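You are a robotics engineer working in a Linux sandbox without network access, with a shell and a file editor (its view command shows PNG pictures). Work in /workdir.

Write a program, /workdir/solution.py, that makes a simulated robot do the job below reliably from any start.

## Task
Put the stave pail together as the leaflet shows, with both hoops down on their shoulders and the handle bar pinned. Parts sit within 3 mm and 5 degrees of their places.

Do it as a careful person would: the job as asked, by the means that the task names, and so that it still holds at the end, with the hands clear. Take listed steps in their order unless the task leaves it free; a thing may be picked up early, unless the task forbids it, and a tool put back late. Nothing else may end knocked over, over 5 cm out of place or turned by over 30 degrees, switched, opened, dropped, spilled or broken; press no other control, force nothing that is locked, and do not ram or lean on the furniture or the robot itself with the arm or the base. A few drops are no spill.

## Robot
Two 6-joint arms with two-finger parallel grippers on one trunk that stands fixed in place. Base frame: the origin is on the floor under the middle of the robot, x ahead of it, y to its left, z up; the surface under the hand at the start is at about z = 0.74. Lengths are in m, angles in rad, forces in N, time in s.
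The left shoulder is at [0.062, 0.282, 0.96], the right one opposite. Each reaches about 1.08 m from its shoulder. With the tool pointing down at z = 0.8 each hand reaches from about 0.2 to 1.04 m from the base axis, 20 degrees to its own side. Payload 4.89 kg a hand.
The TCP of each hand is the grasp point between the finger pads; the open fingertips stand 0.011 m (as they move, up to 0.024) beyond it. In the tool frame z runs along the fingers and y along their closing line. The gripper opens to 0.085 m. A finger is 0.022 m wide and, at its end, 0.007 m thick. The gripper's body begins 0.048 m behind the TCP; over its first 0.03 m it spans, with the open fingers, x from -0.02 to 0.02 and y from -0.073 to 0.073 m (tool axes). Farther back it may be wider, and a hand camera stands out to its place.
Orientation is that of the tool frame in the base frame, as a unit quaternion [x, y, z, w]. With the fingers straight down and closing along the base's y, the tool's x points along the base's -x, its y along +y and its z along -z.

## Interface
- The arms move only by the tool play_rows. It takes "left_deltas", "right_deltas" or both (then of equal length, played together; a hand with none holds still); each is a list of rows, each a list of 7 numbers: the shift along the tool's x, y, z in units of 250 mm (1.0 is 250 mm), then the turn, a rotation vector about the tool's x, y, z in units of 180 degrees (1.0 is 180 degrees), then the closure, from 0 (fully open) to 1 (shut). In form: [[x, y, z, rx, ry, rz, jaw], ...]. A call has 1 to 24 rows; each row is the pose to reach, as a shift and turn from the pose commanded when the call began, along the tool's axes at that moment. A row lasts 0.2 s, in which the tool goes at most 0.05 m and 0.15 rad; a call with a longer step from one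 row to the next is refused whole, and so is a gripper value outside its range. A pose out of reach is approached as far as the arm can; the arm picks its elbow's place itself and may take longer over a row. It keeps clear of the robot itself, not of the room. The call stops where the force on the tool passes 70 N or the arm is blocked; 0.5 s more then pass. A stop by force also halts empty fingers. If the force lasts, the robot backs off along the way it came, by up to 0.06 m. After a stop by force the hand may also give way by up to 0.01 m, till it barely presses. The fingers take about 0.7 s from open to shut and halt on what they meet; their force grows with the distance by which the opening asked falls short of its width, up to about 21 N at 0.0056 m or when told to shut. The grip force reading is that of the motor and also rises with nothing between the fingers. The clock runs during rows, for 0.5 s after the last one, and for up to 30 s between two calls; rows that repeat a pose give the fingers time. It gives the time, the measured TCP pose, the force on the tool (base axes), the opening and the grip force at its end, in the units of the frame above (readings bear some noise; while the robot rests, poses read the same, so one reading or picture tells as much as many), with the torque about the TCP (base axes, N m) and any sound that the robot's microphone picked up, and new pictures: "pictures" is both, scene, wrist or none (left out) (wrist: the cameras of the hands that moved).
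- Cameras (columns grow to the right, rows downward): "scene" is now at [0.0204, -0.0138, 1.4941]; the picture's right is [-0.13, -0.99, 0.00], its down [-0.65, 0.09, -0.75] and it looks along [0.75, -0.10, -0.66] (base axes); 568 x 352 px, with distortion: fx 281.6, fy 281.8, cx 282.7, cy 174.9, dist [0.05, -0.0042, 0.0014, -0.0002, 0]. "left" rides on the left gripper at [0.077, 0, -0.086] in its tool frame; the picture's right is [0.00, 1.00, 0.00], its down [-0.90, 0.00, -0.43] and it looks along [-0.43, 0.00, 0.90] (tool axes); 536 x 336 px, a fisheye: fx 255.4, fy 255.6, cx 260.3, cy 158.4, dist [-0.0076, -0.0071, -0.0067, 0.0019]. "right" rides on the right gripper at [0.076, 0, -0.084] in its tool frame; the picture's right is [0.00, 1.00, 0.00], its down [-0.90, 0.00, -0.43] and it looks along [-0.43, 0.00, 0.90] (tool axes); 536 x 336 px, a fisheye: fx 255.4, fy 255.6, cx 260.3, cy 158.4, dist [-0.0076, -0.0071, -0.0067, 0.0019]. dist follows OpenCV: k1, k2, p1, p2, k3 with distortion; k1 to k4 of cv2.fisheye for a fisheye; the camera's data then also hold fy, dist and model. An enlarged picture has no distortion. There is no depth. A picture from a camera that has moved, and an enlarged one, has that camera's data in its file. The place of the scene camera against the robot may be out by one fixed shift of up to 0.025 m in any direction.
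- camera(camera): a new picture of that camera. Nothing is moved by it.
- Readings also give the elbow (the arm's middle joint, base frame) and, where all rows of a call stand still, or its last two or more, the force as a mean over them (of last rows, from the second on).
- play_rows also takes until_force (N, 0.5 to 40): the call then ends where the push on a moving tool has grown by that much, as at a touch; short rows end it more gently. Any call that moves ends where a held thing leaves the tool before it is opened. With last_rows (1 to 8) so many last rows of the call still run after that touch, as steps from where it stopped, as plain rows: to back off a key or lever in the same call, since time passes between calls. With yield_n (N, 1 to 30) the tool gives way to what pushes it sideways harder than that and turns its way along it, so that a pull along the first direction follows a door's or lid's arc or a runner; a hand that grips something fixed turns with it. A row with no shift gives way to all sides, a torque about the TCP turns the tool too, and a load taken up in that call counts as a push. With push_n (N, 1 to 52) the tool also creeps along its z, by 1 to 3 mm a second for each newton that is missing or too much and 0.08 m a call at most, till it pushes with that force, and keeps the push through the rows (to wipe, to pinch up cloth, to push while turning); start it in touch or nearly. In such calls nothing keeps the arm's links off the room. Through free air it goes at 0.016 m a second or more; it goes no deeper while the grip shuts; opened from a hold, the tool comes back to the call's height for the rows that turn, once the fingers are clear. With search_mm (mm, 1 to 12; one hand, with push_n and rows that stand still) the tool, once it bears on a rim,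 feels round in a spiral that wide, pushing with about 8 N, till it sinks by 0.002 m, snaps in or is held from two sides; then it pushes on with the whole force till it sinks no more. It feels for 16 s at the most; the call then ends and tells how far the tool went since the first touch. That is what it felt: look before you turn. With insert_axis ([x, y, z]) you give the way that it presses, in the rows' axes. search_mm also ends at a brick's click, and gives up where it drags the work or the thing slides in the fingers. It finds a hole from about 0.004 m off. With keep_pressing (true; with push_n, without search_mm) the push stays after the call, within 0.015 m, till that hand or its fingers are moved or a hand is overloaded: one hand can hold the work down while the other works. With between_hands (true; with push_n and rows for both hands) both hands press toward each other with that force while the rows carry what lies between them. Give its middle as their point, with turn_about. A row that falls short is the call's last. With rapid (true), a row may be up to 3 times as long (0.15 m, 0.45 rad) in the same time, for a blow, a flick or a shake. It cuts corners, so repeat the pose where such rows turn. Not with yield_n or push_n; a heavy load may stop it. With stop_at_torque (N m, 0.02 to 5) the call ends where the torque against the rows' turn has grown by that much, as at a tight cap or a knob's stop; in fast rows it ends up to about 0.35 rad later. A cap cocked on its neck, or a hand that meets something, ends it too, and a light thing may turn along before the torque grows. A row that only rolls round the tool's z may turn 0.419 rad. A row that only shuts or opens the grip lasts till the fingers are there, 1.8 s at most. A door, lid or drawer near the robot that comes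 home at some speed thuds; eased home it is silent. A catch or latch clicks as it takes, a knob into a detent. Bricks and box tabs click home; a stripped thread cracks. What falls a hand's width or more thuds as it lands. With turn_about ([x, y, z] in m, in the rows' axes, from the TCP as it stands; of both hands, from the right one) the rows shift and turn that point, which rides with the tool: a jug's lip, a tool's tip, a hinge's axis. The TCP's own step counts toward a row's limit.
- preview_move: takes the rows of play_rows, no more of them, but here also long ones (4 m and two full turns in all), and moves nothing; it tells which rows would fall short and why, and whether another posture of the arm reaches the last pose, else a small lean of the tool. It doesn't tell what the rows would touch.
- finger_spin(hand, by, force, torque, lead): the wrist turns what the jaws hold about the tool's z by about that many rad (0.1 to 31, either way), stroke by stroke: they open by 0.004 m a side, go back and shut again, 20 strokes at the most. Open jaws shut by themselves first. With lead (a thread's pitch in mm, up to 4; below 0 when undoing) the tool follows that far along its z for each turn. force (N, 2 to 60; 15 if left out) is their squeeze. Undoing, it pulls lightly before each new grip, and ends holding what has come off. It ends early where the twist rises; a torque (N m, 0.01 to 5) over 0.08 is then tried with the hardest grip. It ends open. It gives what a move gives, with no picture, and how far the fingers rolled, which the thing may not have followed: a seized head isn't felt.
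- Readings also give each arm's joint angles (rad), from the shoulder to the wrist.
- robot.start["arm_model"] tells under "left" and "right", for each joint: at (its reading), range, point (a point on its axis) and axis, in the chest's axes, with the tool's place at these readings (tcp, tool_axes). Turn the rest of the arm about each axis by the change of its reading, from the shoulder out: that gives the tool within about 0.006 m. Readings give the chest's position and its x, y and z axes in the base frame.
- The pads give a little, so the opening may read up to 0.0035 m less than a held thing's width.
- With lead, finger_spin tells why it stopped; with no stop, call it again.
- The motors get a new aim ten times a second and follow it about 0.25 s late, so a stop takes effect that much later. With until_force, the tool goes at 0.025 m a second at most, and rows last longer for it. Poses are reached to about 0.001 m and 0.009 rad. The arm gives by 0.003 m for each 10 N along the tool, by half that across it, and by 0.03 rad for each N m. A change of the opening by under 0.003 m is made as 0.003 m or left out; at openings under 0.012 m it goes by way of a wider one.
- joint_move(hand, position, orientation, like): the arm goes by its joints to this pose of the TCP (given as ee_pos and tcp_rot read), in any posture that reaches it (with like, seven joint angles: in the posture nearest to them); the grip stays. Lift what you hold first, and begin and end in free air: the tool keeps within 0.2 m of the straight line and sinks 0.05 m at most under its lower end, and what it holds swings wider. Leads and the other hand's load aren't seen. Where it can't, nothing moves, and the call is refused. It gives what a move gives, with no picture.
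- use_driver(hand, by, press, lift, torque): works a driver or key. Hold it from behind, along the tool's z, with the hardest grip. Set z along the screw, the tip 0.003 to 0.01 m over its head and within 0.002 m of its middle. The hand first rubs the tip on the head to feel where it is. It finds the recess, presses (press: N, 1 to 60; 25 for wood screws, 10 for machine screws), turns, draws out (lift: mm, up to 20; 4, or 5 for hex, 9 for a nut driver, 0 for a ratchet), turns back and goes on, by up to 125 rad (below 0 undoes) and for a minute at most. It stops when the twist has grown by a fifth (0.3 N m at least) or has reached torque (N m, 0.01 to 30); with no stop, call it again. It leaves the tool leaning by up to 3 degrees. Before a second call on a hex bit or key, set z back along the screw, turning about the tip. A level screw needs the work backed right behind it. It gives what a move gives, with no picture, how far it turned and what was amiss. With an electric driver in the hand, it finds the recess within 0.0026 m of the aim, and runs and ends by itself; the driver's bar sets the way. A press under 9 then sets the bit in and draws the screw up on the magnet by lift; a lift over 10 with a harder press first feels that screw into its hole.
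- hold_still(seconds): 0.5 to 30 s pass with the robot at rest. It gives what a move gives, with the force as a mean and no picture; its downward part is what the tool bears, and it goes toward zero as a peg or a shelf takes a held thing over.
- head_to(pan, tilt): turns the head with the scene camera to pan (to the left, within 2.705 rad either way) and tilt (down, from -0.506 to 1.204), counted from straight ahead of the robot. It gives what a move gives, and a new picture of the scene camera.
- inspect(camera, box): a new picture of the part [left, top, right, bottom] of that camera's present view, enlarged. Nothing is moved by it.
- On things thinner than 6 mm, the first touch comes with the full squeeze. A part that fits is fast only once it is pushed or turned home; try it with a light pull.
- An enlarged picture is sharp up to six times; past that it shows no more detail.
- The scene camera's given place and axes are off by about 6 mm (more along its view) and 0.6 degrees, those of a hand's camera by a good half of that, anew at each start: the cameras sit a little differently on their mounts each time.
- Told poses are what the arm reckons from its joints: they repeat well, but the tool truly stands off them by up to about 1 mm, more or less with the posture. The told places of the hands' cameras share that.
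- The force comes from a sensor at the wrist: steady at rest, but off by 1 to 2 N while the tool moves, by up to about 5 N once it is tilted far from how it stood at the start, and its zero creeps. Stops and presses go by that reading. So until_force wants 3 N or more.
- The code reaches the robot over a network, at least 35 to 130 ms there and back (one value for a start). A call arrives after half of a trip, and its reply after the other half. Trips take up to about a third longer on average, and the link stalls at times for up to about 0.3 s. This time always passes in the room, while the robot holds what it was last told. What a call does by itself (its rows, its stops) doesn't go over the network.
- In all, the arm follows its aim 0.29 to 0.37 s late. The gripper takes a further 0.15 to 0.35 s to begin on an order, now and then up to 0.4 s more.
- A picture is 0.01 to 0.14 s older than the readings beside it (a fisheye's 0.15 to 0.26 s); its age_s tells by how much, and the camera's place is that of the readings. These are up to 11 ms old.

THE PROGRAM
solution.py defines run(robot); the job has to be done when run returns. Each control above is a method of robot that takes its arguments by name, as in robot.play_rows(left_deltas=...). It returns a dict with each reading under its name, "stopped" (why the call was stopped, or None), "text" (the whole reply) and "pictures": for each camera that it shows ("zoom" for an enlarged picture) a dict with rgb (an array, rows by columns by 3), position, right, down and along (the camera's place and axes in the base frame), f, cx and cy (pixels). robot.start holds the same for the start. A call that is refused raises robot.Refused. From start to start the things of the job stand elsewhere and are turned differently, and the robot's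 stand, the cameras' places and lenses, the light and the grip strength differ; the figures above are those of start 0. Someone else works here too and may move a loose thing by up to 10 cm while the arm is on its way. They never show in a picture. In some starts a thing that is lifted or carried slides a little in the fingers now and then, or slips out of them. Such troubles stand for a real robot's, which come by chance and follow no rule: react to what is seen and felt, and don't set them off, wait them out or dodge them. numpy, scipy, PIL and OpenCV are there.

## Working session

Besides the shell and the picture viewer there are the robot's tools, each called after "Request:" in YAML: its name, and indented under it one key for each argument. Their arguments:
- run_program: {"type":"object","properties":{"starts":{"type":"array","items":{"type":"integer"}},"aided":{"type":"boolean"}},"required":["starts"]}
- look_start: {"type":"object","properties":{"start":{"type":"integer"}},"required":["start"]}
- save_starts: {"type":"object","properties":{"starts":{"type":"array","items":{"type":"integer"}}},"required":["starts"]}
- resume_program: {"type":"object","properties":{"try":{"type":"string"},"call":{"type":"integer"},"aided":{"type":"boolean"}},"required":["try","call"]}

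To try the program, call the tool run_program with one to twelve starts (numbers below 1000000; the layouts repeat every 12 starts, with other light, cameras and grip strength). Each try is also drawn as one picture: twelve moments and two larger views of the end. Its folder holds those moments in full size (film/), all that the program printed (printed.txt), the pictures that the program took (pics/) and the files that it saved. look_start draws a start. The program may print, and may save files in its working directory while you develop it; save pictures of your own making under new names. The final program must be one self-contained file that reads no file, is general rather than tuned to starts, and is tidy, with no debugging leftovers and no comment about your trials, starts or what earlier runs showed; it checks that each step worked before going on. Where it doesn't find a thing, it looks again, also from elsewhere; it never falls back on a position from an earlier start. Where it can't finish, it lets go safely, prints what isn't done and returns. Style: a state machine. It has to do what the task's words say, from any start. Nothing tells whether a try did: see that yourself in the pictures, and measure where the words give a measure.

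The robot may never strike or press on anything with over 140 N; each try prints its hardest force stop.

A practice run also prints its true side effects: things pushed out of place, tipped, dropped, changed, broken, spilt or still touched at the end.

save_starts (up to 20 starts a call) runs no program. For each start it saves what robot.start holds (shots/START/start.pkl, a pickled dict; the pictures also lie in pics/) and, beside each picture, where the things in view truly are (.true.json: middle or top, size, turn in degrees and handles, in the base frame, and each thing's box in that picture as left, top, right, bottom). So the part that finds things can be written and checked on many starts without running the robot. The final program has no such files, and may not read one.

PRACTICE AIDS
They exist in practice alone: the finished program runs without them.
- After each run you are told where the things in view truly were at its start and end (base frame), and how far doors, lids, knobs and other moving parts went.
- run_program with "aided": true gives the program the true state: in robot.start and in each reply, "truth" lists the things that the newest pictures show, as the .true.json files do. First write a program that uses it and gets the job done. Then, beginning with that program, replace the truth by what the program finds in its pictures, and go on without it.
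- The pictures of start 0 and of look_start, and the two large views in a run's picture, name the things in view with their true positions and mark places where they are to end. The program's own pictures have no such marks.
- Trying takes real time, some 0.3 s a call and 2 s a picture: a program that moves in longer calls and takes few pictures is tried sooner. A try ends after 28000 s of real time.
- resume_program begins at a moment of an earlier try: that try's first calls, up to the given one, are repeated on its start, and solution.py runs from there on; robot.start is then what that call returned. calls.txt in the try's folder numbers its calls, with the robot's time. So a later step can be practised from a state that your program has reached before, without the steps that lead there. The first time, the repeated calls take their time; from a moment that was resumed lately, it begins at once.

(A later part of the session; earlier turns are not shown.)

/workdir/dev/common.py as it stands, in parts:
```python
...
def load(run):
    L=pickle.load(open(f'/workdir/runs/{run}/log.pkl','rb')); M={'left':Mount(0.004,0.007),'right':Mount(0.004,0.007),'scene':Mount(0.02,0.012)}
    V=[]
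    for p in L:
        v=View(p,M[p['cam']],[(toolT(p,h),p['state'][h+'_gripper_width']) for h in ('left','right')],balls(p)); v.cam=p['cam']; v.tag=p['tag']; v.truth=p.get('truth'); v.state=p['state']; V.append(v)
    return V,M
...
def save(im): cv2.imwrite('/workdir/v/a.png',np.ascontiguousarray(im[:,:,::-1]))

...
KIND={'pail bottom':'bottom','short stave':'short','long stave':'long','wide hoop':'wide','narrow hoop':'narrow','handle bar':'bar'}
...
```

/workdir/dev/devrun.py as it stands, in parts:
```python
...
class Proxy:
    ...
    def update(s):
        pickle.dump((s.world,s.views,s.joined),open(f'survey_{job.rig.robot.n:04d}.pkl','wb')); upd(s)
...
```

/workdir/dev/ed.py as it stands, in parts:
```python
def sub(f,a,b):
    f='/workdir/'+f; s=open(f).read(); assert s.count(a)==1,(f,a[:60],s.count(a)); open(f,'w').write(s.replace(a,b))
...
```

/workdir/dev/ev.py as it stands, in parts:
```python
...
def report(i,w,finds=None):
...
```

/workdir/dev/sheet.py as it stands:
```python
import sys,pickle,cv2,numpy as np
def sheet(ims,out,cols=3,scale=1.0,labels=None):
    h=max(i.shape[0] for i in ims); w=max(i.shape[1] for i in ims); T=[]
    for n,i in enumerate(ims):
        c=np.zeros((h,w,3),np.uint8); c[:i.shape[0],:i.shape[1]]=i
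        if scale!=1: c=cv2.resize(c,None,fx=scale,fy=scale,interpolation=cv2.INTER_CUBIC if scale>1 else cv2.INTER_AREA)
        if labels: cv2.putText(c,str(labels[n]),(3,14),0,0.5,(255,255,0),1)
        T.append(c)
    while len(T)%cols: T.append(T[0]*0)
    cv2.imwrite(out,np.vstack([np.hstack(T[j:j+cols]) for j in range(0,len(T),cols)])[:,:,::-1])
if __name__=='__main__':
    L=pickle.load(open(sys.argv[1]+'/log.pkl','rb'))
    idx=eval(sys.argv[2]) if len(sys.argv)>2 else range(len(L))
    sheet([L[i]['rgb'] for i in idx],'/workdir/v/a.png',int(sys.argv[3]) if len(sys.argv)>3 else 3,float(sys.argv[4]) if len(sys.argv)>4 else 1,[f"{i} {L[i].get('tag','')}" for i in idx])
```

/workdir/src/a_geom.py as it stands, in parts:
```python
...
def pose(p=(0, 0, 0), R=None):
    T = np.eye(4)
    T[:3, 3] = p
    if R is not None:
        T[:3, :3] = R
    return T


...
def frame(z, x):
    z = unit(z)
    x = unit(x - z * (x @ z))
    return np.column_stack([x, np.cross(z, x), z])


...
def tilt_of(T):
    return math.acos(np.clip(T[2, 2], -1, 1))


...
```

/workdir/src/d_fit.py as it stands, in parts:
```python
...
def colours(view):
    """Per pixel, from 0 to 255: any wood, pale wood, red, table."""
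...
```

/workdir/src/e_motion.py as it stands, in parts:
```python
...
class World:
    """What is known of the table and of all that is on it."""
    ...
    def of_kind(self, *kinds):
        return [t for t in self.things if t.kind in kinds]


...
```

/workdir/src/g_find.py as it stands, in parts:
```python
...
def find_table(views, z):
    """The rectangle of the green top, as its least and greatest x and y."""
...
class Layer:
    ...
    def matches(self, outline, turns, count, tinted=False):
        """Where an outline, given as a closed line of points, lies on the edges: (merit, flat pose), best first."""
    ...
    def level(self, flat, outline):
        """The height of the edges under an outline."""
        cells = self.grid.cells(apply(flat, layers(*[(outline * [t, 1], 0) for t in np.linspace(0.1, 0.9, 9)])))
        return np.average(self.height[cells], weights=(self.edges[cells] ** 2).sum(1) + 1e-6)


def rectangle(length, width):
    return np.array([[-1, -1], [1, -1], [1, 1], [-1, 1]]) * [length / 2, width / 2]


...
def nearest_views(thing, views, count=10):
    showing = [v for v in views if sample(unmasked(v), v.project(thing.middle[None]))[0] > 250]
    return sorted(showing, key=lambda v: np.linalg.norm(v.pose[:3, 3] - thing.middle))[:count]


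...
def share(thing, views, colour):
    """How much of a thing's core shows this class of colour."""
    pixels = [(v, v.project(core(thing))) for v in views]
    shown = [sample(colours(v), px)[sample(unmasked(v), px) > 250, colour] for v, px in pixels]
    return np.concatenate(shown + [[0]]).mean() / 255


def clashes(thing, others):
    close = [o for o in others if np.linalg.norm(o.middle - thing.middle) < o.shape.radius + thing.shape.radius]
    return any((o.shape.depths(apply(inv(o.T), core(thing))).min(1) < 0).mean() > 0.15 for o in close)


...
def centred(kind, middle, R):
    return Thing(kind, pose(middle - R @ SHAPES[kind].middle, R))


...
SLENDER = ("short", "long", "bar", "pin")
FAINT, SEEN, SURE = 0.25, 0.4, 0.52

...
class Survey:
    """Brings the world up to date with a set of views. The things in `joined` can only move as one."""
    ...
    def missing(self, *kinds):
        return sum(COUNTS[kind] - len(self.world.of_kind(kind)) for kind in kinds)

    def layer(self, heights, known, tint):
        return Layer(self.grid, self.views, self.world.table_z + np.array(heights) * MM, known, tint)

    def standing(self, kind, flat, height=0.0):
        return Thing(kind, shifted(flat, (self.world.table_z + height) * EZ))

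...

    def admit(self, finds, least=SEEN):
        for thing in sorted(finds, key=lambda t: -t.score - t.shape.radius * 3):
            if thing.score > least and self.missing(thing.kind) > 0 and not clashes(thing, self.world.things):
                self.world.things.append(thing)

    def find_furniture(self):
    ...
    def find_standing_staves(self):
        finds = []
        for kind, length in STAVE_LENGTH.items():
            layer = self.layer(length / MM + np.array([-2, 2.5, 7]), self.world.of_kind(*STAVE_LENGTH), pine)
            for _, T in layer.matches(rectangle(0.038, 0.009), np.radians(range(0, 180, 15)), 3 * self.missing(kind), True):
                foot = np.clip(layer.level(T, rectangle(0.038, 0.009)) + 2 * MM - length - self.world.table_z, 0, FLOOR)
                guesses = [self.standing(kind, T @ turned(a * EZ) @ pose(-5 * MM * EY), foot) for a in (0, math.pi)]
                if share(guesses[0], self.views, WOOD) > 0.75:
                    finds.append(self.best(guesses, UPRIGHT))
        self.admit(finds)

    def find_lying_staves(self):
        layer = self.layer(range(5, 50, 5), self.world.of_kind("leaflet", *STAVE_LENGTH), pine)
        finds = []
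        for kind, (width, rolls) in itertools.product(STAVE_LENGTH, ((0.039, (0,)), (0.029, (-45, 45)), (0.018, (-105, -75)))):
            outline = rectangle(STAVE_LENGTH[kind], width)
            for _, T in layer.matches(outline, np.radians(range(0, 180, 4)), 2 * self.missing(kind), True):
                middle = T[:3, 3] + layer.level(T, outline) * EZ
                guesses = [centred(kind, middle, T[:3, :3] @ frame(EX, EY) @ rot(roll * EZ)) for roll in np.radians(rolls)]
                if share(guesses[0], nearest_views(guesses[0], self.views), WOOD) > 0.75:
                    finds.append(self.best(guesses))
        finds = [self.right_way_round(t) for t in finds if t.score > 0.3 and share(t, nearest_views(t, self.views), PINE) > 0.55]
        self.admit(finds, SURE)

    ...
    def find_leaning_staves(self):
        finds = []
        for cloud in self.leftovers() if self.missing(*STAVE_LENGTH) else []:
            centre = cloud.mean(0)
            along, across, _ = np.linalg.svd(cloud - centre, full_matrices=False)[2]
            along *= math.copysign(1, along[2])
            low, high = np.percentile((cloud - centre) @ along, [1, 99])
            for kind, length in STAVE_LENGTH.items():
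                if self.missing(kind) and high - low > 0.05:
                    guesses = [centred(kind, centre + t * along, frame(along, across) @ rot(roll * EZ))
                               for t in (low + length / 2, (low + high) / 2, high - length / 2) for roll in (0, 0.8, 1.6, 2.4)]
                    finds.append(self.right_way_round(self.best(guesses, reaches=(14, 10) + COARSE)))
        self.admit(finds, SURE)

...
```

```bash
cd /workdir; cat > dev/t33.py <<'E'
import sys; sys.path.insert(0,'/workdir/dev')
from devrun import *
w,views,joined=pickle.load(open(sorted(glob.glob('/workdir/runs/030_start25/survey_*'))[0],'rb'))
s=Survey(w,views,joined)
for step in (s.drop_gone,s.find_furniture,s.calibrate): step()
c=np.array([1.043,-0.244,0.8])
layer=s.layer(120+np.array([-2,2.5,7]),[],pine)
for k,(m,T) in enumerate(layer.matches(rectangle(0.038,0.009),np.radians(range(0,180,15)),60,True)):
    if k<16 or np.linalg.norm(T[:2,3]-c[:2])<0.03:
        g=s.standing('short',T@pose(-5*MM*EY)); print(k,round(m,3),T[:2,3].round(3),round(share(g,views,WOOD),2),round(share(g,views,PINE),2),round(layer.level(T,rectangle(0.038,0.009)),4))
t=centred('short',np.array([0.909,-0.18,0.761]),frame(EY,EX))
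print(share(t,nearest_views(t,views),PINE),[round(share(r,nearest_views(r,views),PINE),2) for r in w.of_kind('rack')])
from PIL import Image
ims=[]
for v in nearest_views(t,views,6):
    ims.append(np.vstack([v.rgb,np.dstack([colours(v)[...,PINE]]*3)]))
Image.fromarray(np.hstack(ims[:3])).save('/workdir/v/a.png')
E
OMP_NUM_THREADS=1 python dev/t33.py; cat dev/ev.py; cat dev/evall
```

```text
0 0.306 [0.885 0.413] 1.0 1.0 0.863
1 0.246 [0.708 0.04 ] 1.0 0.99 0.8591
2 0.226 [0.59  0.105] 1.0 0.99 0.8601
3 0.224 [ 0.782 -0.147] 0.95 0.94 0.8585
4 0.209 [ 0.978 -0.342] 0.98 0.98 0.8599
5 0.203 [ 0.692 -0.057] 1.0 0.93 0.8589
6 0.193 [1.102 0.578] 0.29 0.23 0.8613
7 0.177 [ 0.97  -0.107] 1.0 1.0 0.8604
8 0.175 [0.7   0.123] 1.0 0.95 0.8597
9 0.15 [0.958 0.423] 1.0 1.0 0.8604
10 0.126 [ 1.098 -0.142] 0.32 0.32 0.8629
11 0.121 [ 1.1   -0.167] 0.19 0.19 0.8625
12 0.11 [ 1.042 -0.447] 0.37 0.34 0.866
13 0.108 [ 1.17  -0.397] 0.54 0.4 0.8623
14 0.107 [ 0.587 -0.565] 0.22 0.12 0.8636
15 0.105 [ 1.102 -0.232] 0.1 0.1 0.8617
17 0.101 [ 1.02  -0.255] 0.67 0.67 0.8636
26 0.092 [ 1.062 -0.252] 0.76 0.76 0.8622
37 0.085 [ 1.04 -0.24] 1.0 1.0 0.8607
0.47915313364609646 [np.float64(0.41), np.float64(0.24)]
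"""ev.py layouts: run the survey on the 006 data and compare with the truth"""
from common import *
from g_find import *
def true_axis(t):
    a=math.radians(t['yaw']+90); return a
def report(i,w,finds=None):
    T=pickle.load(open(f'/workdir/dev/truth{i}.pkl','rb')); used=set(); out=[]
    for t in T:
        k=KIND[t['name']]; c=np.array(t['centre']); c0=[x for x in w.things if x.kind==k]
        x=min(c0,key=lambda x:np.linalg.norm(x.middle-c)) if c0 else None
        if x is None or np.linalg.norm(x.middle-c)>0.012: out.append(f'MISS {k} {t["centre"]} tilt{t["tilt"]}'); continue
        used.add(x); e=np.linalg.norm(x.middle-c)*1000; flag=''
        if k in STAVE_LENGTH:
            dy=math.degrees(wrap(yaw_of(x.T)-math.radians(t['yaw']+180))); dt=math.degrees(tilt_of(x.T))-t['tilt']
            if t['tilt']<3 and (abs(dy)>8 or abs(dt)>3): flag=f' YAW{dy:.0f} TILT{dt:.0f}'
            if t['tilt']>=3: flag=f' lying(dy{dy:.0f},dt{dt:.0f},up{x.T[2,1]:.2f})'
        if k=='bottom': flag=f' dy{math.degrees(wrap(yaw_of(x.T)-math.radians(t["yaw"]),FACET)):.1f}'
        if flag or e>1.8 or x.score<0.55: out.append(f'{k} e{e:.1f} s{x.score:.2f}{flag}')
    for x in w.things:
        if x not in used and (x.score<0.6 or x.kind in KIND.values()): out.append(f'{"FALSE " if x.kind in KIND.values() else ""}{x.kind} s{x.score:.2f}'+(f' {x.middle.round(3)}' if x.kind in KIND.values() else ''))
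    print(i,len(w.things),'; '.join(out))
def errs(i,finds,H):
    T=pickle.load(open(f'/workdir/dev/truth{i}.pkl','rb'))
    for x in sorted(finds,key=lambda x:-x.score):
        e=min([np.linalg.norm(x.middle-t['centre']) for t in T if KIND[t['name']]==x.kind]+[1])
        v=nearest_views(x,H); print(f'     {x.kind} e{e*1000:.0f} s{x.score:.2f} m{getattr(x,"merit",0):.2f} wood{share(x,v,WOOD):.2f} pine{share(x,v,PINE):.2f} z{x.middle[2]:.3f}')
if __name__=='__main__':
  for i in map(int,sys.argv[1].split(',')):
    V,M=load(f'006_start{i}'); H=V[:-1]; t0=time.time(); ts=[]
    w=World(); w.table=find_table(H,0.74); s=Survey(w,H); F={}
    for f in (s.find_furniture,s.calibrate,s.find_standing_staves,s.calibrate,s.find_rings,s.find_lying_staves,s.find_small_things,s.find_pin,s.find_leaning_staves,s.calibrate,s.review,s.note_clutter):
        F[f.__name__]=f(); ts.append(round(time.time()-t0,1))
    report(i,w); print('     clutter',len(w.clutter),w.clutter.min(0).round(2),w.clutter.max(0).round(2),round(time.time()-t0))
    if len(sys.argv)>2:
        print(ts)
        for k in sys.argv[2].split(','): errs(i,[v for n,v in F.items() if k in n][0],H)
    pickle.dump((w.table,[(t.kind,t.T) for t in w.things],{c:M[c].T for c in M},w.clutter),open(f'/workdir/dev/found{i}.pkl','wb'))
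#!/bin/bash
cd /workdir/dev; export OMP_NUM_THREADS=1 OPENBLAS_NUM_THREADS=1
python ev.py 0,1,2,3,4,5 > /tmp/e1.txt 2>&1 &  python ev.py 6,7,8,9,10,11 > /tmp/e2.txt 2>&1; wait; cat /tmp/e1.txt /tmp/e2.txt
```

```bash
cd /workdir; ls runs/*/survey_*.pkl | awk -F/ '{c[$2]=c[$2]" "substr($3,8,4)} END{for(k in c) print k, c[k]}' | sort; du -sh runs; df -h /workdir | tail -1; cat dev/common.py | head -40; cat dev/ed.py
```

```text
027_start14  0060
027_start17  0060 0535 0600 0663 0728 0793 0858
027_start20  0060 0481 0642 0739 0804 0900 0963 1028
027_start22  0060 0190
030_start24  0060 0483 0610 0738 0871 1113 1178 1243 1308 1373 1438
030_start25  0034 0097 0274 0374 0444 0506 0696 0941 0978 1015 1052 1089
030_start28  0048 0153 0215 0602 0759
030_start30  0060 0193 0406 0577 0675 0810 0953 1033 1105 1251 1316 1381 1446 1511 1576
6.0G	runs
/dev/vda        252G  7.4G   74G  10% /
import sys,pickle,json,time; sys.path.insert(0,'/workdir/src'); sys.path.insert(0,'/workdir/dev')
from d_fit import *
from sheet import sheet
np.set_printoptions(precision=4,suppress=True,linewidth=160)
def toolT(p,h): return pose(p['state'][h+'_ee_pos'], Rotation.from_quat(p['state'][h+'_tcp_rot']).as_matrix())
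_s=pickle.load(open('/workdir/shots/0/start.pkl','rb'))
KIN={h:Kinematics(_s['arm_model'][h],pose([0,0,0.96])) for h in('left','right')}
def balls(p): return [b for h in KIN for b in zip(arm_balls(KIN[h].forward(np.array(p['state'][h+'_joint angles'])[Kinematics.JOINTS])[1])[0],BALL_RADII)]
def load(run):
    L=pickle.load(open(f'/workdir/runs/{run}/log.pkl','rb')); M={'left':Mount(0.004,0.007),'right':Mount(0.004,0.007),'scene':Mount(0.02,0.012)}
    V=[]
    for p in L:
        v=View(p,M[p['cam']],[(toolT(p,h),p['state'][h+'_gripper_width']) for h in ('left','right')],balls(p)); v.cam=p['cam']; v.tag=p['tag']; v.truth=p.get('truth'); v.state=p['state']; V.append(v)
    return V,M
def truth(i):
    seen={}
    for c in ['scene','left','right']:
        for t in json.load(open(f'/workdir/shots/{i}/pics/000_{c}.true.json'))['things']: seen[(t['name'],tuple(t['centre']))]=t
    return list(seen.values())
def ortho(v,z,xr=(1.3,0.2),yr=(0.9,-0.9),s=0.002):
    x=np.arange(xr[0],xr[1],-s); y=np.arange(yr[0],yr[1],-s)
    P=np.stack(np.broadcast_arrays(x[:,None],y[None,:],z),-1)
    return sample(v.rgb,v.project(P))
def save(im): cv2.imwrite('/workdir/v/a.png',np.ascontiguousarray(im[:,:,::-1]))

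def draw(v,things,others=(),scale=1,col=None,img=None):
    im=cv2.resize(v.rgb if img is None else img,None,fx=scale,fy=scale,interpolation=cv2.INTER_CUBIC)
    m=cv2.resize(unmasked(v),im.shape[1::-1],interpolation=cv2.INTER_NEAREST); im[cv2.Canny(m,50,100)>0]=(255,0,255)
    for t in things:
        for o in outlines(t,[v],list(things)+list(others)):
            s=o.support(); px=o.locate()[1]
            for p,q in zip(px,s):
                c=col or ((0,255,255) if q>0.5 else (0,0,255))
                x,y=((p+0.5)*scale-0.5).round().astype(int)
                im[y:y+1+2*(scale>1),x:x+1+2*(scale>1)]=c
    return im
KIND={'pail bottom':'bottom','short stave':'short','long stave':'long','wide hoop':'wide','narrow hoop':'narrow','handle bar':'bar'}
def from_truth(t):
    k=KIND[t['name']]; R=rot(EZ*math.radians(t['yaw']+(180 if 'stave' in t['name'] else 0)))
    return Thing(k,pose(np.array(t['centre'])-R@SHAPES[k].middle,R))
def sub(f,a,b):
    f='/workdir/'+f; s=open(f).read(); assert s.count(a)==1,(f,a[:60],s.count(a)); open(f,'w').write(s.replace(a,b))
def between(f,a,b,new):
    f='/workdir/'+f; s=open(f).read(); i=s.index(a); j=s.index(b,i) if b else len(s); open(f,'w').write(s[:i]+new+s[j:])
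A,B,C,D,E,F,G,H=['src/'+n+'.py' for n in 'a_geom b_camera c_shapes d_fit e_motion f_grasp g_find h_job'.split()]
```

```bash
cd /workdir; cat > dev/reg.py <<'E'
"""reg.py k n: first surveys of saved runs against the layout's truth"""
import sys; sys.path.insert(0,'/workdir/dev')
import devrun
from ev import *
import glob,os
def cases():
    out=[('006',i,None) for i in range(12)]
    for d in sorted(glob.glob('/workdir/runs/*_start*')):
        f=sorted(glob.glob(d+'/survey_00*.pkl'))
        if f and int(f[0][-8:-4])<=62: out.append((os.path.basename(d),int(d.split('start')[1])%12,f[0]))
    return out
def get(c):
    if c[2]: return pickle.load(open(c[2],'rb'))[:2]
    V,M=load(f'006_start{c[1]}'); H=V[:-1]; w=World(); w.table=find_table(H,0.74); return w,H
if __name__=='__main__':
  for c in cases()[int(sys.argv[1])::int(sys.argv[2])]:
    if len(sys.argv)>3 and not any(a in c[0]+'_'+str(c[1])+'.' for a in sys.argv[3].split(',')): continue
    w,H=get(c); t0=time.time(); s=Survey(w,H); T=pickle.load(open(f'/workdir/dev/truth{c[1]}.pkl','rb')); notes=[]
    orig=s.admit
    def admit(finds,least=SEEN):
        for x in finds:
            if x.kind in STAVE_LENGTH and x.score>least and not clashes(x,w.things):
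                e=min([np.linalg.norm(x.middle-t['centre']) for t in T if KIND[t['name']]==x.kind]); near=min([np.linalg.norm(x.middle-t['centre']) for t in T if 'stave' in t['name']])
                if near>0.06 or (e<0.01 and tilt_of(x.T)>0.1): notes.append(f'{"F" if near>0.06 else "T"}{x.kind[0]} s{x.score:.2f} p{share(x,nearest_views(x,H),PINE):.2f}')
        orig(finds,least)
    s.admit=admit; s.update()
    print(c[0],end=' '); report(c[1],w); print('      ',sorted(set(notes)),'racks',[round(float(share(r,nearest_views(r,H),PINE)),2) for r in w.of_kind('rack')],'clutter',len(w.clutter),f'{time.time()-t0:.0f}s',flush=True)
E
cat > dev/regall <<'E'
#!/bin/bash
cd /workdir/dev; export OMP_NUM_THREADS=1 OPENBLAS_NUM_THREADS=1
python reg.py 0 2 $1 > /tmp/e1.txt 2>&1 &  python reg.py 1 2 $1 > /tmp/e2.txt 2>&1; wait; cat /tmp/e1.txt /tmp/e2.txt | cut -c1-330
E
chmod +x dev/regall; time dev/regall
```

```text
006 0 21 bottom e1.2 s0.79 dy-0.1; short e1.4 s0.81 lying(dy0,dt0,up0.90); long e0.6 s0.80 lying(dy-0,dt0,up-1.00); short e1.2 s0.70 lying(dy0,dt0,up0.68); short e2.0 s0.74; short e2.4 s0.73; wide e2.8 s0.75
       ['Tl s0.69 p0.99', 'Tl s0.71 p1.00', 'Ts s0.67 p0.99', 'Ts s0.70 p1.00', 'Ts s0.72 p1.00'] racks [0.21, 0.29] clutter 1752 38s
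006 2 21 bottom e0.9 s0.76 dy0.9; long e1.2 s0.83 lying(dy-0,dt0,up-1.00)
       ['Tl s0.82 p1.00', 'Tl s0.83 p1.00'] racks [0.16, 0.21] clutter 1843 30s
006 4 21 bottom e0.9 s0.78 dy0.6; long e0.2 s0.77 lying(dy1,dt1,up0.87); long e0.8 s0.78 lying(dy-0,dt-1,up-1.00); narrow e2.7 s0.69
       ['Tl s0.73 p1.00', 'Tl s0.78 p1.00'] racks [0.4, 0.1] clutter 1397 32s
006 6 21 bottom e0.7 s0.80 dy-0.0; long e0.8 s0.89 lying(dy1,dt-1,up-1.00); short e0.9 s0.80 lying(dy-0,dt0,up0.52); short e2.5 s0.69 lying(dy-0,dt-1,up0.80); long e1.0 s0.80 lying(dy-0,dt-0,up0.73); short e2.9 s0.80 lying(dy0,dt2,up-0.90)
       ['Tl s0.76 p1.00', 'Tl s0.85 p1.00', 'Ts s0.60 p1.00', 'Ts s0.63 p0.99', 'Ts s0.67 p0.99', 'Ts s0.82 p1.00'] racks [0.18, 0.1] clutter 1741 38s
006 8 21 bottom e1.6 s0.77 dy0.7; short e1.6 s0.79 lying(dy0,dt0,up1.00); short e1.8 s0.75; short e2.0 s0.77; short e2.2 s0.77; short e2.1 s0.75; long e2.1 s0.77 lying(dy-0,dt0,up-1.00); short e3.0 s0.81
       ['Tl s0.74 p1.00', 'Tl s0.80 p1.00', 'Ts s0.83 p1.00'] racks [0.27, 0.05] clutter 1849 32s
006 10 21 bottom e0.9 s0.80 dy0.2; long e0.9 s0.88 lying(dy-0,dt-1,up-1.00); short e2.4 s0.92
       ['Tl s0.82 p1.00', 'Tl s0.85 p1.00'] racks [0.08, 0.12] clutter 1721 35s
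027_start14 2 21 bottom e0.4 s0.79 dy-1.4; long e1.2 s0.86 lying(dy-0,dt0,up-1.00); narrow e1.8 s0.68
       ['Tl s0.86 p1.00'] racks [0.14, 0.17] clutter 1965 30s
027_start20 8 21 bottom e0.7 s0.79 dy0.7; short e1.0 s0.72 lying(dy0,dt-0,up1.00); long e0.5 s0.80 lying(dy-0,dt1,up-1.00)
       ['Tl s0.80 p1.00', 'Tl s0.81 p1.00', 'Ts s0.63 p1.00', 'Ts s0.68 p1.00'] racks [0.24, 0.1] clutter 1910 35s
030_start24 0 21 bottom e0.4 s0.80 dy0.2; short e5.3 s0.85 lying(dy-179,dt3,up-0.90); long e1.0 s0.80 lying(dy0,dt0,up-1.00); short e1.0 s0.69 lying(dy-1,dt0,up0.67)
       ['Tl s0.70 p1.00', 'Tl s0.78 p1.00', 'Ts s0.68 p1.00', 'Ts s0.69 p1.00', 'Ts s0.79 p1.00'] racks [0.13, 0.13] clutter 1824 41s
030_start28 4 21 bottom e0.6 s0.78 dy-1.3; long e0.9 s0.75 lying(dy1,dt0,up0.86); long e1.5 s0.80 lying(dy-0,dt-1,up-1.00); narrow e2.2 s0.72
       ['Tl s0.54 p1.00', 'Tl s0.74 p1.00', 'Tl s0.79 p0.94', 'Tl s0.80 p0.94'] racks [0.52, 0.17] clutter 2127 31s
006 1 21 bottom e1.0 s0.79 dy0.0; long e1.0 s0.74 lying(dy-0,dt-0,up0.99)
       ['Tl s0.77 p0.99'] racks [0.14, 0.4] clutter 1234 32s
006 3 21 bottom e0.8 s0.78 dy-0.1; long e0.7 s0.88 lying(dy0,dt-0,up-1.00); short e1.8 s0.89 lying(dy1,dt-1,up-1.00); long e0.9 s0.72 lying(dy-1,dt0,up1.00)
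       ['Tl s0.69 p1.00', 'Tl s0.76 p1.00', 'Tl s0.88 p1.00', 'Ts s0.83 p1.00'] racks [0.13, 0.12] clutter 1746 34s
006 5 21 bottom e0.6 s0.80 dy0.0; long e0.4 s0.89 lying(dy-0,dt-0,up-1.00); long e1.2 s0.83 lying(dy-0,dt0,up1.00)
       ['Tl s0.63 p0.99', 'Tl s0.71 p0.99', 'Tl s0.80 p1.00', 'Tl s0.83 p0.99'] racks [0.34, 0.33] clutter 1691 33s
006 7 21 bottom e1.3 s0.79 dy-0.8; long e2.1 s0.91 lying(dy1,dt0,up-1.00); short e2.0 s0.80; short e1.8 s0.59; long e1.9 s0.70 lying(dy-1,dt-0,up0.81); narrow e2.0 s0.76
       ['Tl s0.79 p0.78', 'Tl s0.88 p1.00'] racks [0.46, 0.6] clutter 1866 32s
006 9 21 bottom e0.7 s0.80 dy-0.2; long e1.3 s0.87 lying(dy-0,dt-1,up-0.99); short e2.1 s0.81; long e1.5 s0.83 lying(dy0,dt-1,up-1.00); narrow e2.0 s0.75
       ['Tl s0.66 p0.99', 'Tl s0.83 p1.00', 'Tl s0.85 p0.99'] racks [0.38, 0.55] clutter 1732 33s
006 11 21 bottom e0.4 s0.80 dy0.0; long e1.3 s0.89 lying(dy0,dt-1,up-1.00); long e1.5 s0.88 lying(dy-0,dt0,up-1.00)
       ['Tl s0.85 p1.00', 'Tl s0.87 p0.98', 'Tl s0.87 p1.00'] racks [0.14, 0.26] clutter 1871 35s
027_start17 5 21 bottom e0.7 s0.77 dy0.0; short e2.4 s0.78; long e1.1 s0.88 lying(dy-0,dt-0,up-1.00); long e1.0 s0.82 lying(dy-0,dt0,up1.00)
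       ['Tl s0.76 p0.99', 'Tl s0.81 p0.99', 'Tl s0.85 p0.98'] racks [0.49, 0.4] clutter 1886 31s
027_start22 10 21 bottom e0.6 s0.79 dy1.2; long e0.8 s0.89 lying(dy-0,dt-1,up-1.00)
       ['Tl s0.84 p1.00'] racks [0.56, 0.3] clutter 1850 40s
030_start25 1 21 bottom e1.2 s0.78 dy0.2; MISS short [1.043, -0.244, 0.8] tilt0; long e1.3 s0.77 lying(dy-0,dt-1,up0.99); FALSE short s0.52 [ 0.91  -0.182  0.759]
       ['Fs s0.55 p0.58', 'Tl s0.72 p1.00'] racks [0.41, 0.24] clutter 2386 26s
030_start30 6 21 bottom e0.5 s0.78 dy-1.4; long e0.7 s0.88 lying(dy0,dt-1,up-1.00); short e0.7 s0.80 lying(dy-0,dt-0,up0.53); short e1.3 s0.68 lying(dy0,dt-1,up0.83); long e1.2 s0.80 lying(dy-0,dt-0,up0.73); short e1.9 s0.91; short e7.6 s0.64 lying(dy-178,dt-3,up0.99)
       ['Tl s0.76 p1.00', 'Tl s0.89 p1.00', 'Ts s0.53 p1.00', 'Ts s0.61 p1.00', 'Ts s0.63 p1.00', 'Ts s0.65 p1.00', 'Ts s0.75 p1.00'] racks [0.25, 0.16] clutter 1923 41s
real	5m48.147s
user	10m31.145s
sys	0m1.112s
```

```bash
cd /workdir; cp -r src src_bak3; cat > /tmp/p.py <<'E'
import sys; sys.path.insert(0,'/workdir/dev')
from ed import *
sub(G,'''    def layer(self, heights''','''    def wanted(self, *kinds):
        """How many more of these kinds are looked for: the missing ones, and better finds for the doubtful ones."""
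        return self.missing(*kinds) + sum(t.score < CERTAIN and t not in self.joined for t in self.world.of_kind(*kinds))

    def layer(self, heights''')
sub(G,'''            if thing.score > least and self.missing(thing.kind) > 0 and not clashes(thing, self.world.things):
                self.world.things.append(thing)
''','''            if thing.score > least and self.wanted(thing.kind) and not clashes(thing, things):
                things.append(thing)
                if self.missing(thing.kind) < 0:
                    things.remove(min(set(self.world.of_kind(thing.kind)) - set(self.joined), key=lambda t: t.score))
''')
sub(G,'''    def admit(self, finds, least=SEEN):
''','''    def admit(self, finds, least=SEEN):
        things = self.world.things
''')
sub(G,'FAINT, SEEN, SURE = 0.25, 0.4, 0.52','FAINT, SEEN, SURE, CERTAIN = 0.25, 0.4, 0.52, 0.6')
sub(G,'3 * self.missing(kind), True):\n                foot','6 * self.wanted(kind), True):\n                foot')
sub(G,'2 * self.missing(kind), True):\n                middle','2 * self.wanted(kind), True):\n                middle')
sub(G,'PINE) > 0.55]','PINE) > 0.72]')
sub(G,'if self.missing(*STAVE_LENGTH) else []','if self.wanted(*STAVE_LENGTH) else []')
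sub(G,'if self.missing(kind) and high - low','if self.wanted(kind) and high - low')
E
python /tmp/p.py; time dev/regall start25,start17,006_7.,006_6.
```

```text
006 6 21 bottom e0.7 s0.80 dy-0.0; long e0.8 s0.89 lying(dy1,dt-1,up-1.00); short e0.9 s0.80 lying(dy-0,dt0,up0.52); short e2.5 s0.69 lying(dy-0,dt-1,up0.80); long e1.0 s0.80 lying(dy-0,dt-0,up0.73); short e2.9 s0.80 lying(dy0,dt2,up-0.90)
       ['Tl s0.76 p1.00', 'Tl s0.85 p1.00', 'Ts s0.60 p1.00', 'Ts s0.63 p0.99', 'Ts s0.67 p0.99', 'Ts s0.82 p1.00'] racks [0.18, 0.1] clutter 1741 41s
006 7 21 bottom e1.3 s0.79 dy-0.8; long e2.1 s0.91 lying(dy1,dt0,up-1.00); short e2.0 s0.80; short e1.8 s0.59; long e1.9 s0.70 lying(dy-1,dt-0,up0.81); narrow e2.0 s0.76
       ['Tl s0.79 p0.78', 'Tl s0.88 p1.00'] racks [0.46, 0.6] clutter 1866 40s
027_start17 5 21 bottom e0.7 s0.77 dy0.0; short e2.4 s0.78; long e1.1 s0.88 lying(dy-0,dt-0,up-1.00); long e1.0 s0.82 lying(dy-0,dt0,up1.00)
       ['Tl s0.76 p0.99', 'Tl s0.81 p0.99', 'Tl s0.85 p0.98'] racks [0.49, 0.4] clutter 1886 31s
030_start25 1 21 bottom e1.2 s0.78 dy0.2; long e1.3 s0.77 lying(dy-0,dt-1,up0.99)
       ['Tl s0.72 p1.00'] racks [0.41, 0.24] clutter 1778 25s
real	1m38.281s
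user	2m11.904s
sys	0m1.245s
```

```bash
cd /workdir; grep -v "adj\|closed\|stray\|stop \|down True\| inspect\| choose\| carry\| set_stave" runs/030_start28/log.txt | cut -c1-210 | head -70
```

```text
[0] t=0 cpu=0 survey 
   found {'bottom': [0.73], 'wide': [0.71], 'narrow': [0.7], 'short': [0.81, 0.84, 0.8, 0.81, 0.8, 0.85, 0.75, 0.85, 0.79, 0.76], 'long': [0.87, 0.65], 'bar': [0.84], 'pin': [0.59], 'rack': [0.76, 0.75], 'block
[53] t=104 cpu=40 clear_site 
[53] t=104 cpu=43 pick left long [0.803 0.349 0.75 ] final=False cost=6.4 along=[0.   0.97 0.26] closing=[-1. -0. -0.] z=64 open=60 park=False
[65] t=121 cpu=44 hand_over 
!! retry [82] the long stave has shifted in the hand [  3.5  -0.1  31.8  -2.5  -1.4 -32.5]
[96] t=158 cpu=58 shove 
[103] t=182 cpu=58 survey 
   found {'bottom': [0.75], 'wide': [0.73], 'narrow': [0.64], 'short': [0.8, 0.85, 0.81, 0.81, 0.8, 0.85, 0.73, 0.82, 0.79, 0.77], 'long': [0.77, 0.83], 'bar': [0.86], 'pin': [0.76], 'rack': [0.75, 0.78], 'bloc
[158] t=293 cpu=97 clear_site 
[158] t=293 cpu=113 shove 
[165] t=326 cpu=113 survey 
   found {'bottom': [0.75], 'wide': [0.76], 'narrow': [0.65], 'short': [0.79, 0.84, 0.81, 0.8, 0.79, 0.85, 0.73, 0.81, 0.8, 0.76], 'long': [0.76, 0.84], 'bar': [0.86], 'pin': [0.71], 'rack': [0.74, 0.78], 'bloc
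[220] t=436 cpu=149 clear_site 
[220] t=436 cpu=155 pick right long [ 0.742 -0.207  0.749] final=False cost=6.6 along=[-0.   -0.97 -0.26] closing=[-1. -0. -0.] z=28 open=61 park=False
[232] t=457 cpu=156 hand_over 
[261] t=498 cpu=166 pick left short [0.819 0.175 0.809] final=True cost=0.5 along=[ 0.  0. -1.] closing=[0. 1. 0.] z=117 open=30 park=False
[287] t=529 cpu=174 pick right short [0.659 0.108 0.8  ] final=True cost=0.6 along=[ 0.26  0.   -0.97] closing=[-0. -1. -0.] z=119 open=30 park=False
[314] t=567 cpu=177 pick right short [ 0.923 -0.306  0.8  ] final=True cost=1.1 along=[ 0.  0. -1.] closing=[-0. -1. -0.] z=117 open=30 park=False
[341] t=597 cpu=181 pick right short [ 0.795 -0.42   0.8  ] final=True cost=1.1 along=[ 0.  0. -1.] closing=[-0. -1. -0.] z=117 open=30 park=False
[367] t=630 cpu=184 pick right short [ 0.901 -0.156  0.8  ] final=True cost=1.6 along=[ 0.  0. -1.] closing=[-0. -1. -0.] z=117 open=30 park=False
   down False [-0.8  2.5  3.6 31.7 21.1  8.7]
!! retry [388] the stave is not down in the groove [-0.8  2.5  3.6 31.7 21.1  8.7]
!! retry [393] the short stave has shifted in the hand [  0.9  23.   22.3 -27.7 -22.9 -11.4]
   down False [-1.   2.5  2.7 28.9 19.1  8.2]
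!! retry [402] the stave is not down in the groove [-1.   2.5  2.7 28.9 19.1  8.2]
   down False [-1.3  2.7 -5.4 21.7 16.1  4.7]
!! retry [412] the stave is not down in the groove [-1.3  2.7 -5.4 21.7 16.1  4.7]
!! retry [417] the short stave has shifted in the hand [  1.1  22.3  30.9 -25.2 -18.6  -8.7]
[431] t=692 cpu=194 pick right short [ 0.897 -0.009  0.8  ] final=True cost=0.3 along=[ 0.26  0.   -0.97] closing=[0. 1. 0.] z=119 open=30 park=False
   OFF [('short', [0.82, 0.012, 0.814], 0, 3)]
[457] t=719 cpu=196 straighten slot 9
[471] t=736 cpu=200 pick left short [0.978 0.253 0.8  ] final=True cost=0.4 along=[-0.26  0.   -0.97] closing=[-0. -1. -0.] z=119 open=30 park=False
[498] t=772 cpu=204 pick left short [0.751 0.321 0.8  ] final=True cost=1.1 along=[ 0.  0. -1.] closing=[-0. -1. -0.] z=117 open=30 park=False
[524] t=800 cpu=208 pick left short [0.885 0.071 0.8  ] final=True cost=1.3 along=[ 0.  0. -1.] closing=[-0. -1. -0.] z=117 open=30 park=False
[551] t=832 cpu=212 recover 
[551] t=832 cpu=212 survey 
   found {'bottom': [0.78], 'wide': [0.74], 'narrow': [0.65], 'short': [0.58, 0.84, 0.53, 0.49, 0.36, 0.53, 0.73, 0.78, 0.7, 0.43], 'long': [0.59, 0.76], 'bar': [0.82], 'pin': [0.73], 'rack': [0.7, 0.75], 'bloc
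[607] t=940 cpu=242 clear_site 
[607] t=940 cpu=242 pick right short [ 0.918 -0.106  0.8  ] final=True cost=2.0 along=[-0.26  0.   -0.97] closing=[-0. -1. -0.] z=119 open=30 park=False
[634] t=972 cpu=250 pick left wide [0.611 0.263 0.752] final=True cost=0.7 along=[ 0. -0. -1.] closing=[ 0.26  0.97 -0.  ] z=37 open=22 park=False
[651] t=997 cpu=251 lay_hoop 
   truth [('pail', [0.752, -0.015, 0.754], 0), ('long', [0.762, 0.056, 0.843], 0), ('long', [0.741, -0.086, 0.843], 0), ('wide', [0.754, -0.015, 0.808], 0)]
[661] t=1006 cpu=253 straighten slot 11
[661] t=1006 cpu=256 pick right narrow [ 0.641 -0.292  0.748] final=True cost=0.7 along=[-0. -0. -1.] closing=[-0.26  0.97  0.  ] z=30 open=22 park=False
[678] t=1031 cpu=258 lay_hoop 
   truth [('pail', [0.752, -0.015, 0.754], 0), ('long', [0.762, 0.056, 0.843], 0), ('long', [0.741, -0.086, 0.843], 0), ('wide', [0.753, -0.015, 0.808], 0), ('narr', [0.753, -0.015, 0.85], 0)]
[688] t=1040 cpu=261 pick left bar [ 0.571 -0.004  0.747] final=True cost=1.1 along=[ 0.34  0.   -0.94] closing=[0. 1. 0.] z=21 open=50 park=False
[700] t=1057 cpu=262 recover 
[703] t=1057 cpu=262 park 
[709] t=1071 cpu=262 survey 
   found {'bottom': [0.8], 'wide': [0.61], 'narrow': [0.61], 'short': [0.58, 0.55, 0.68, 0.45, 0.75, 0.61, 0.63, 0.53, 0.62, 0.46], 'long': [0.62, 0.72], 'bar': [0.89], 'pin': [0.9], 'rack': [0.7, 0.77], 'block
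[764] t=1173 cpu=291 clear_site 
[764] t=1173 cpu=291 pick left bar [0.639 0.442 0.747] final=True cost=1.0 along=[ 0.34  0.   -0.94] closing=[0. 1. 0.] z=21 open=50 park=False
[780] t=1192 cpu=292 thread_bar 
[795] t=1216 cpu=294 seat_bar 
   truth [('pail', [0.752, -0.015, 0.754], 0), ('long', [0.764, 0.057, 0.843], 0), ('long', [0.742, -0.086, 0.843], 0), ('wide', [0.754, -0.015, 0.808], 0), ('narr', [0.754, -0.015, 0.85], 0), ('hand', [0.752, 
[807] t=1226 cpu=298 pick right pin [ 0.651 -0.174  0.747] final=True cost=1.0 along=[-0.91 -0.   -0.42] closing=[-0. -1. -0.] z=50 open=34 park=False
!! retry [823] the pin has shifted in the hand [   -0.8     1.3    48.2    44.2    39.8 -1576.8]
[828] t=1255 cpu=301 set_pin slot pin
   truth [('pail', [0.752, -0.015, 0.754], 0), ('long', [0.764, 0.056, 0.843], 0), ('long', [0.742, -0.086, 0.843], 0), ('wide', [0.754, -0.015, 0.808], 0), ('narr', [0.754, -0.015, 0.849], 0), ('hand', [0.752,
[842] t=1266 cpu=303 finish 
END 1272.9
```

```bash
cd /workdir; grep -v "adj\|closed\|stray\|stop \|down True\| inspect\| choose\| carry\| set_stave\|found" runs/030_start30/log.txt | cut -c1-200 | head -90
```

```text
[0] t=0 cpu=0 survey 
   OFF [('short', [0.812, 0.032, 0.747], 93, 8)]
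[65] t=120 cpu=48 clear_site 
[65] t=120 cpu=54 pick right pin [ 0.628 -0.081  0.747] final=True cost=0.2 along=[-0.91 -0.   -0.42] closing=[-0. -1. -0.] z=50 open=34 park=True
[77] t=142 cpu=55 park 
[85] t=160 cpu=56 clear_site 
[85] t=160 cpu=61 pick right long [ 0.616 -0.342  0.753] final=False cost=6.0 along=[ 0.    0.97 -0.26] closing=[-1. -0. -0.] z=76 open=60 park=False
[96] t=184 cpu=63 hand_over 
   OFF [('short', [0.812, 0.032, 0.747], 93, 8)]
[123] t=217 cpu=66 pick left long [0.798 0.142 0.757] final=False cost=9.2 along=[ 0.5  -0.87  0.  ] closing=[-0.87 -0.5  -0.  ] z=8 open=59 park=False
!! TROUBLE [132] pick: the fingers did not close on the long stave [59.2, 51.2]
   OFF [('long', [0.794, 0.148, 0.759], 90, 7), ('short', [0.812, 0.032, 0.747], 93, 8)]
[132] t=230 cpu=67 recover 
[133] t=233 cpu=67 survey 
[198] t=358 cpu=110 clear_site 
[198] t=358 cpu=115 pick left long [0.795 0.148 0.759] final=False cost=7.0 along=[1. 0. 0.] closing=[-0. -1. -0.] z=20 open=36 park=False
[210] t=378 cpu=116 hand_over 
[238] t=413 cpu=121 pick right short [ 0.701 -0.091  0.8  ] final=True cost=0.4 along=[ 0.26  0.   -0.97] closing=[-0. -1. -0.] z=119 open=30 park=False
!! retry [254] the short stave has shifted in the hand [-21.9  -3.1  25.   -7.7  46.5 246.8]
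   down False [-1.5  0.5  3.2 13.9 26.1 19. ]
!! retry [263] the stave is not down in the groove [-1.5  0.5  3.2 13.9 26.1 19. ]
!! retry [268] the short stave has shifted in the hand [-14.2  -2.5  24.1  -8.7 -29.4 259.3]
[282] t=455 cpu=128 pick right short [ 0.708 -0.372  0.8  ] final=True cost=0.4 along=[-0.26  0.   -0.97] closing=[0. 1. 0.] z=119 open=30 park=False
!! retry [298] the short stave has shifted in the hand [  18.7   -0.5   26.1    0.6  -58.9 -250.2]
   down False [  1.    0.5   3.1  10.3 -26.  -13.6]
!! retry [307] the stave is not down in the groove [  1.    0.5   3.1  10.3 -26.  -13.6]
!! retry [312] the short stave has shifted in the hand [  14.    -3.8   24.9  -28.4  -42.9 -268.7]
!! retry [316] the short stave has shifted in the hand [  17.7   -2.1   26.7    6.5   31.  -249.5]
   down False [-1.2  0.1  2.6  7.6 52.   0.3]
!! retry [325] the stave is not down in the groove [-1.2  0.1  2.6  7.6 52.   0.3]
   down False [ 0.2 -0.4 12.6 -0.7 -7.4 -2.9]
!! retry [335] the stave is not down in the groove [ 0.2 -0.4 12.6 -0.7 -7.4 -2.9]
   OFF [('short', [0.685, 0.111, 0.814], 0, 13)]
[335] t=522 cpu=139 recover 
[339] t=527 cpu=139 park 
[346] t=545 cpu=140 survey 
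[411] t=665 cpu=175 clear_site 
[411] t=665 cpu=180 pick right short [ 0.626 -0.394  0.8  ] final=True cost=0.4 along=[-0.26  0.   -0.97] closing=[0. 1. 0.] z=119 open=30 park=False
[436] t=701 cpu=182 pick left short [0.857 0.053 0.8  ] final=True cost=1.1 along=[ 0.  0. -1.] closing=[0. 1. 0.] z=117 open=30 park=False
[462] t=734 cpu=187 pick right short [ 0.823 -0.368  0.8  ] final=True cost=1.1 along=[ 0.  0. -1.] closing=[-0. -1. -0.] z=117 open=30 park=False
[486] t=765 cpu=191 pick left short [0.878 0.295 0.8  ] final=True cost=1.7 along=[ 0.  0. -1.] closing=[0. 1. 0.] z=117 open=30 park=False
   OFF [('short', [0.732, 0.058, 0.814], 0, 6)]
[507] t=793 cpu=194 recover 
[511] t=798 cpu=194 park 
[517] t=811 cpu=195 survey 
[582] t=931 cpu=228 clear_site 
[582] t=931 cpu=232 pick left short [0.716 0.475 0.8  ] final=True cost=1.7 along=[ 0.  0. -1.] closing=[0. 1. 0.] z=117 open=30 park=False
   down False [-3.2  1.3 -7.4 18.5  5.3 -9.2]
!! retry [601] the stave is not down in the groove [-3.2  1.3 -7.4 18.5  5.3 -9.2]
!! retry [606] the short stave has shifted in the hand [  4.1  23.3  33.9 -16.2 -45.1   7.6]
[606] t=964 cpu=234 recover 
[609] t=964 cpu=235 park 
[615] t=978 cpu=235 survey 
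   OFF [('short', [0.783, 0.056, 0.755], 90, 3)]
[680] t=1094 cpu=265 clear_site 
[680] t=1094 cpu=269 pick left short [0.821 0.442 0.8  ] final=True cost=1.7 along=[ 0.  0. -1.] closing=[0. 1. 0.] z=117 open=30 park=False
   down False [-1.7  1.7 -8.1 14.5 23.3 -8.3]
!! retry [700] the stave is not down in the groove [-1.7  1.7 -8.1 14.5 23.3 -8.3]
!! retry [705] the short stave has shifted in the hand [  1.3  24.3  33.9  -7.3 -13.8   0.7]
   down False [ -3.5   1.6 -14.8  15.4  23.5 -21.4]
!! retry [714] the stave is not down in the groove [ -3.5   1.6 -14.8  15.4  23.5 -21.4]
!! retry [719] the short stave has shifted in the hand [  4.   22.3  40.6 -19.7 -20.6  25.8]
   OFF [('short', [0.682, 0.112, 0.814], 0, 3), ('short', [0.783, 0.056, 0.755], 90, 3)]
[733] t=1152 cpu=276 pick right short [ 0.885 -0.063  0.8  ] final=True cost=0.4 along=[ 0.26  0.   -0.97] closing=[0. 1. 0.] z=119 open=30 park=False
   SOUND 746 ['heard: thud']
   OFF [('short', [0.682, 0.112, 0.814], 0, 3), ('short', [0.913, 0.02, 0.748], 90, 103), ('short', [0.783, 0.056, 0.755], 90, 3)]
[746] t=1172 cpu=277 recover 
[750] t=1176 cpu=278 survey 
   OFF [('short', [0.913, 0.02, 0.748], 90, 3), ('short', [0.783, 0.056, 0.755], 90, 3)]
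[815] t=1300 cpu=310 clear_site 
[815] t=1300 cpu=314 pick left short [0.716 0.475 0.8  ] final=True cost=0.4 along=[ 0.26  0.   -0.97] closing=[0. 1. 0.] z=119 open=30 park=False
   OFF [('short', [0.913, 0.02, 0.748], 90, 3), ('short', [0.783, 0.056, 0.755], 90, 3)]
[840] t=1333 cpu=319 pick right short [ 0.761 -0.048  0.758] final=False cost=5.7 along=[-1.  0.  0.] closing=[-0. -1. -0.] z=20 open=36 park=False
[852] t=1354 cpu=320 hand_over 
!! retry [869] the short stave has shifted in the hand [   7.7   -0.6   27.     7.7   86.5 -270.7]
   OFF [('short', [0.913, 0.02, 0.748], 90, 3), ('short', [0.783, 0.056, 0.755], 90, 3)]
[883] t=1394 cpu=325 pick left short [0.782 0.057 0.758] final=False cost=7.1 along=[-0.32 -0.88  0.34] closing=[ 0.94 -0.34  0.  ] z=0 open=60 park=False
!! TROUBLE [892] pick: the fingers did not close on the short stave [60.5, 27.5]
   OFF [('short', [0.913, 0.02, 0.748], 90, 3), ('short', [0.79, 0.053, 0.758], 90, 8), ('short', [0.82, 0.032, 0.747], 94, 9)]
[892] t=1412 cpu=326 recover 
[893] t=1415 cpu=326 survey 
[958] t=1533 cpu=356 clear_site 
[958] t=1533 cpu=358 pick right short [0.915 0.02  0.747] final=False cost=8.7 along=[0.32 0.88 0.34] closing=[-0.94  0.34 -0.  ] z=0 open=53 park=False
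[963] t=1542 cpu=358 clear_site 
[963] t=1542 cpu=360 pick right short [0.912 0.019 0.748] final=False cost=11.9 along=[-0.16 -0.93  0.34] closing=[ 0.98 -0.17  0.  ] z=0 open=48 park=False
!! TROUBLE [972] pick: the fingers did not close on the short stave [85.1, 48.3]
   OFF [('short', [0.926, 0.027, 0.748], 90, 15)]
[972] t=1556 cpu=361 recover 
[973] t=1559 cpu=361 survey 
   OFF [('short', [0.926, 0.027, 0.748], 90, 3)]
```

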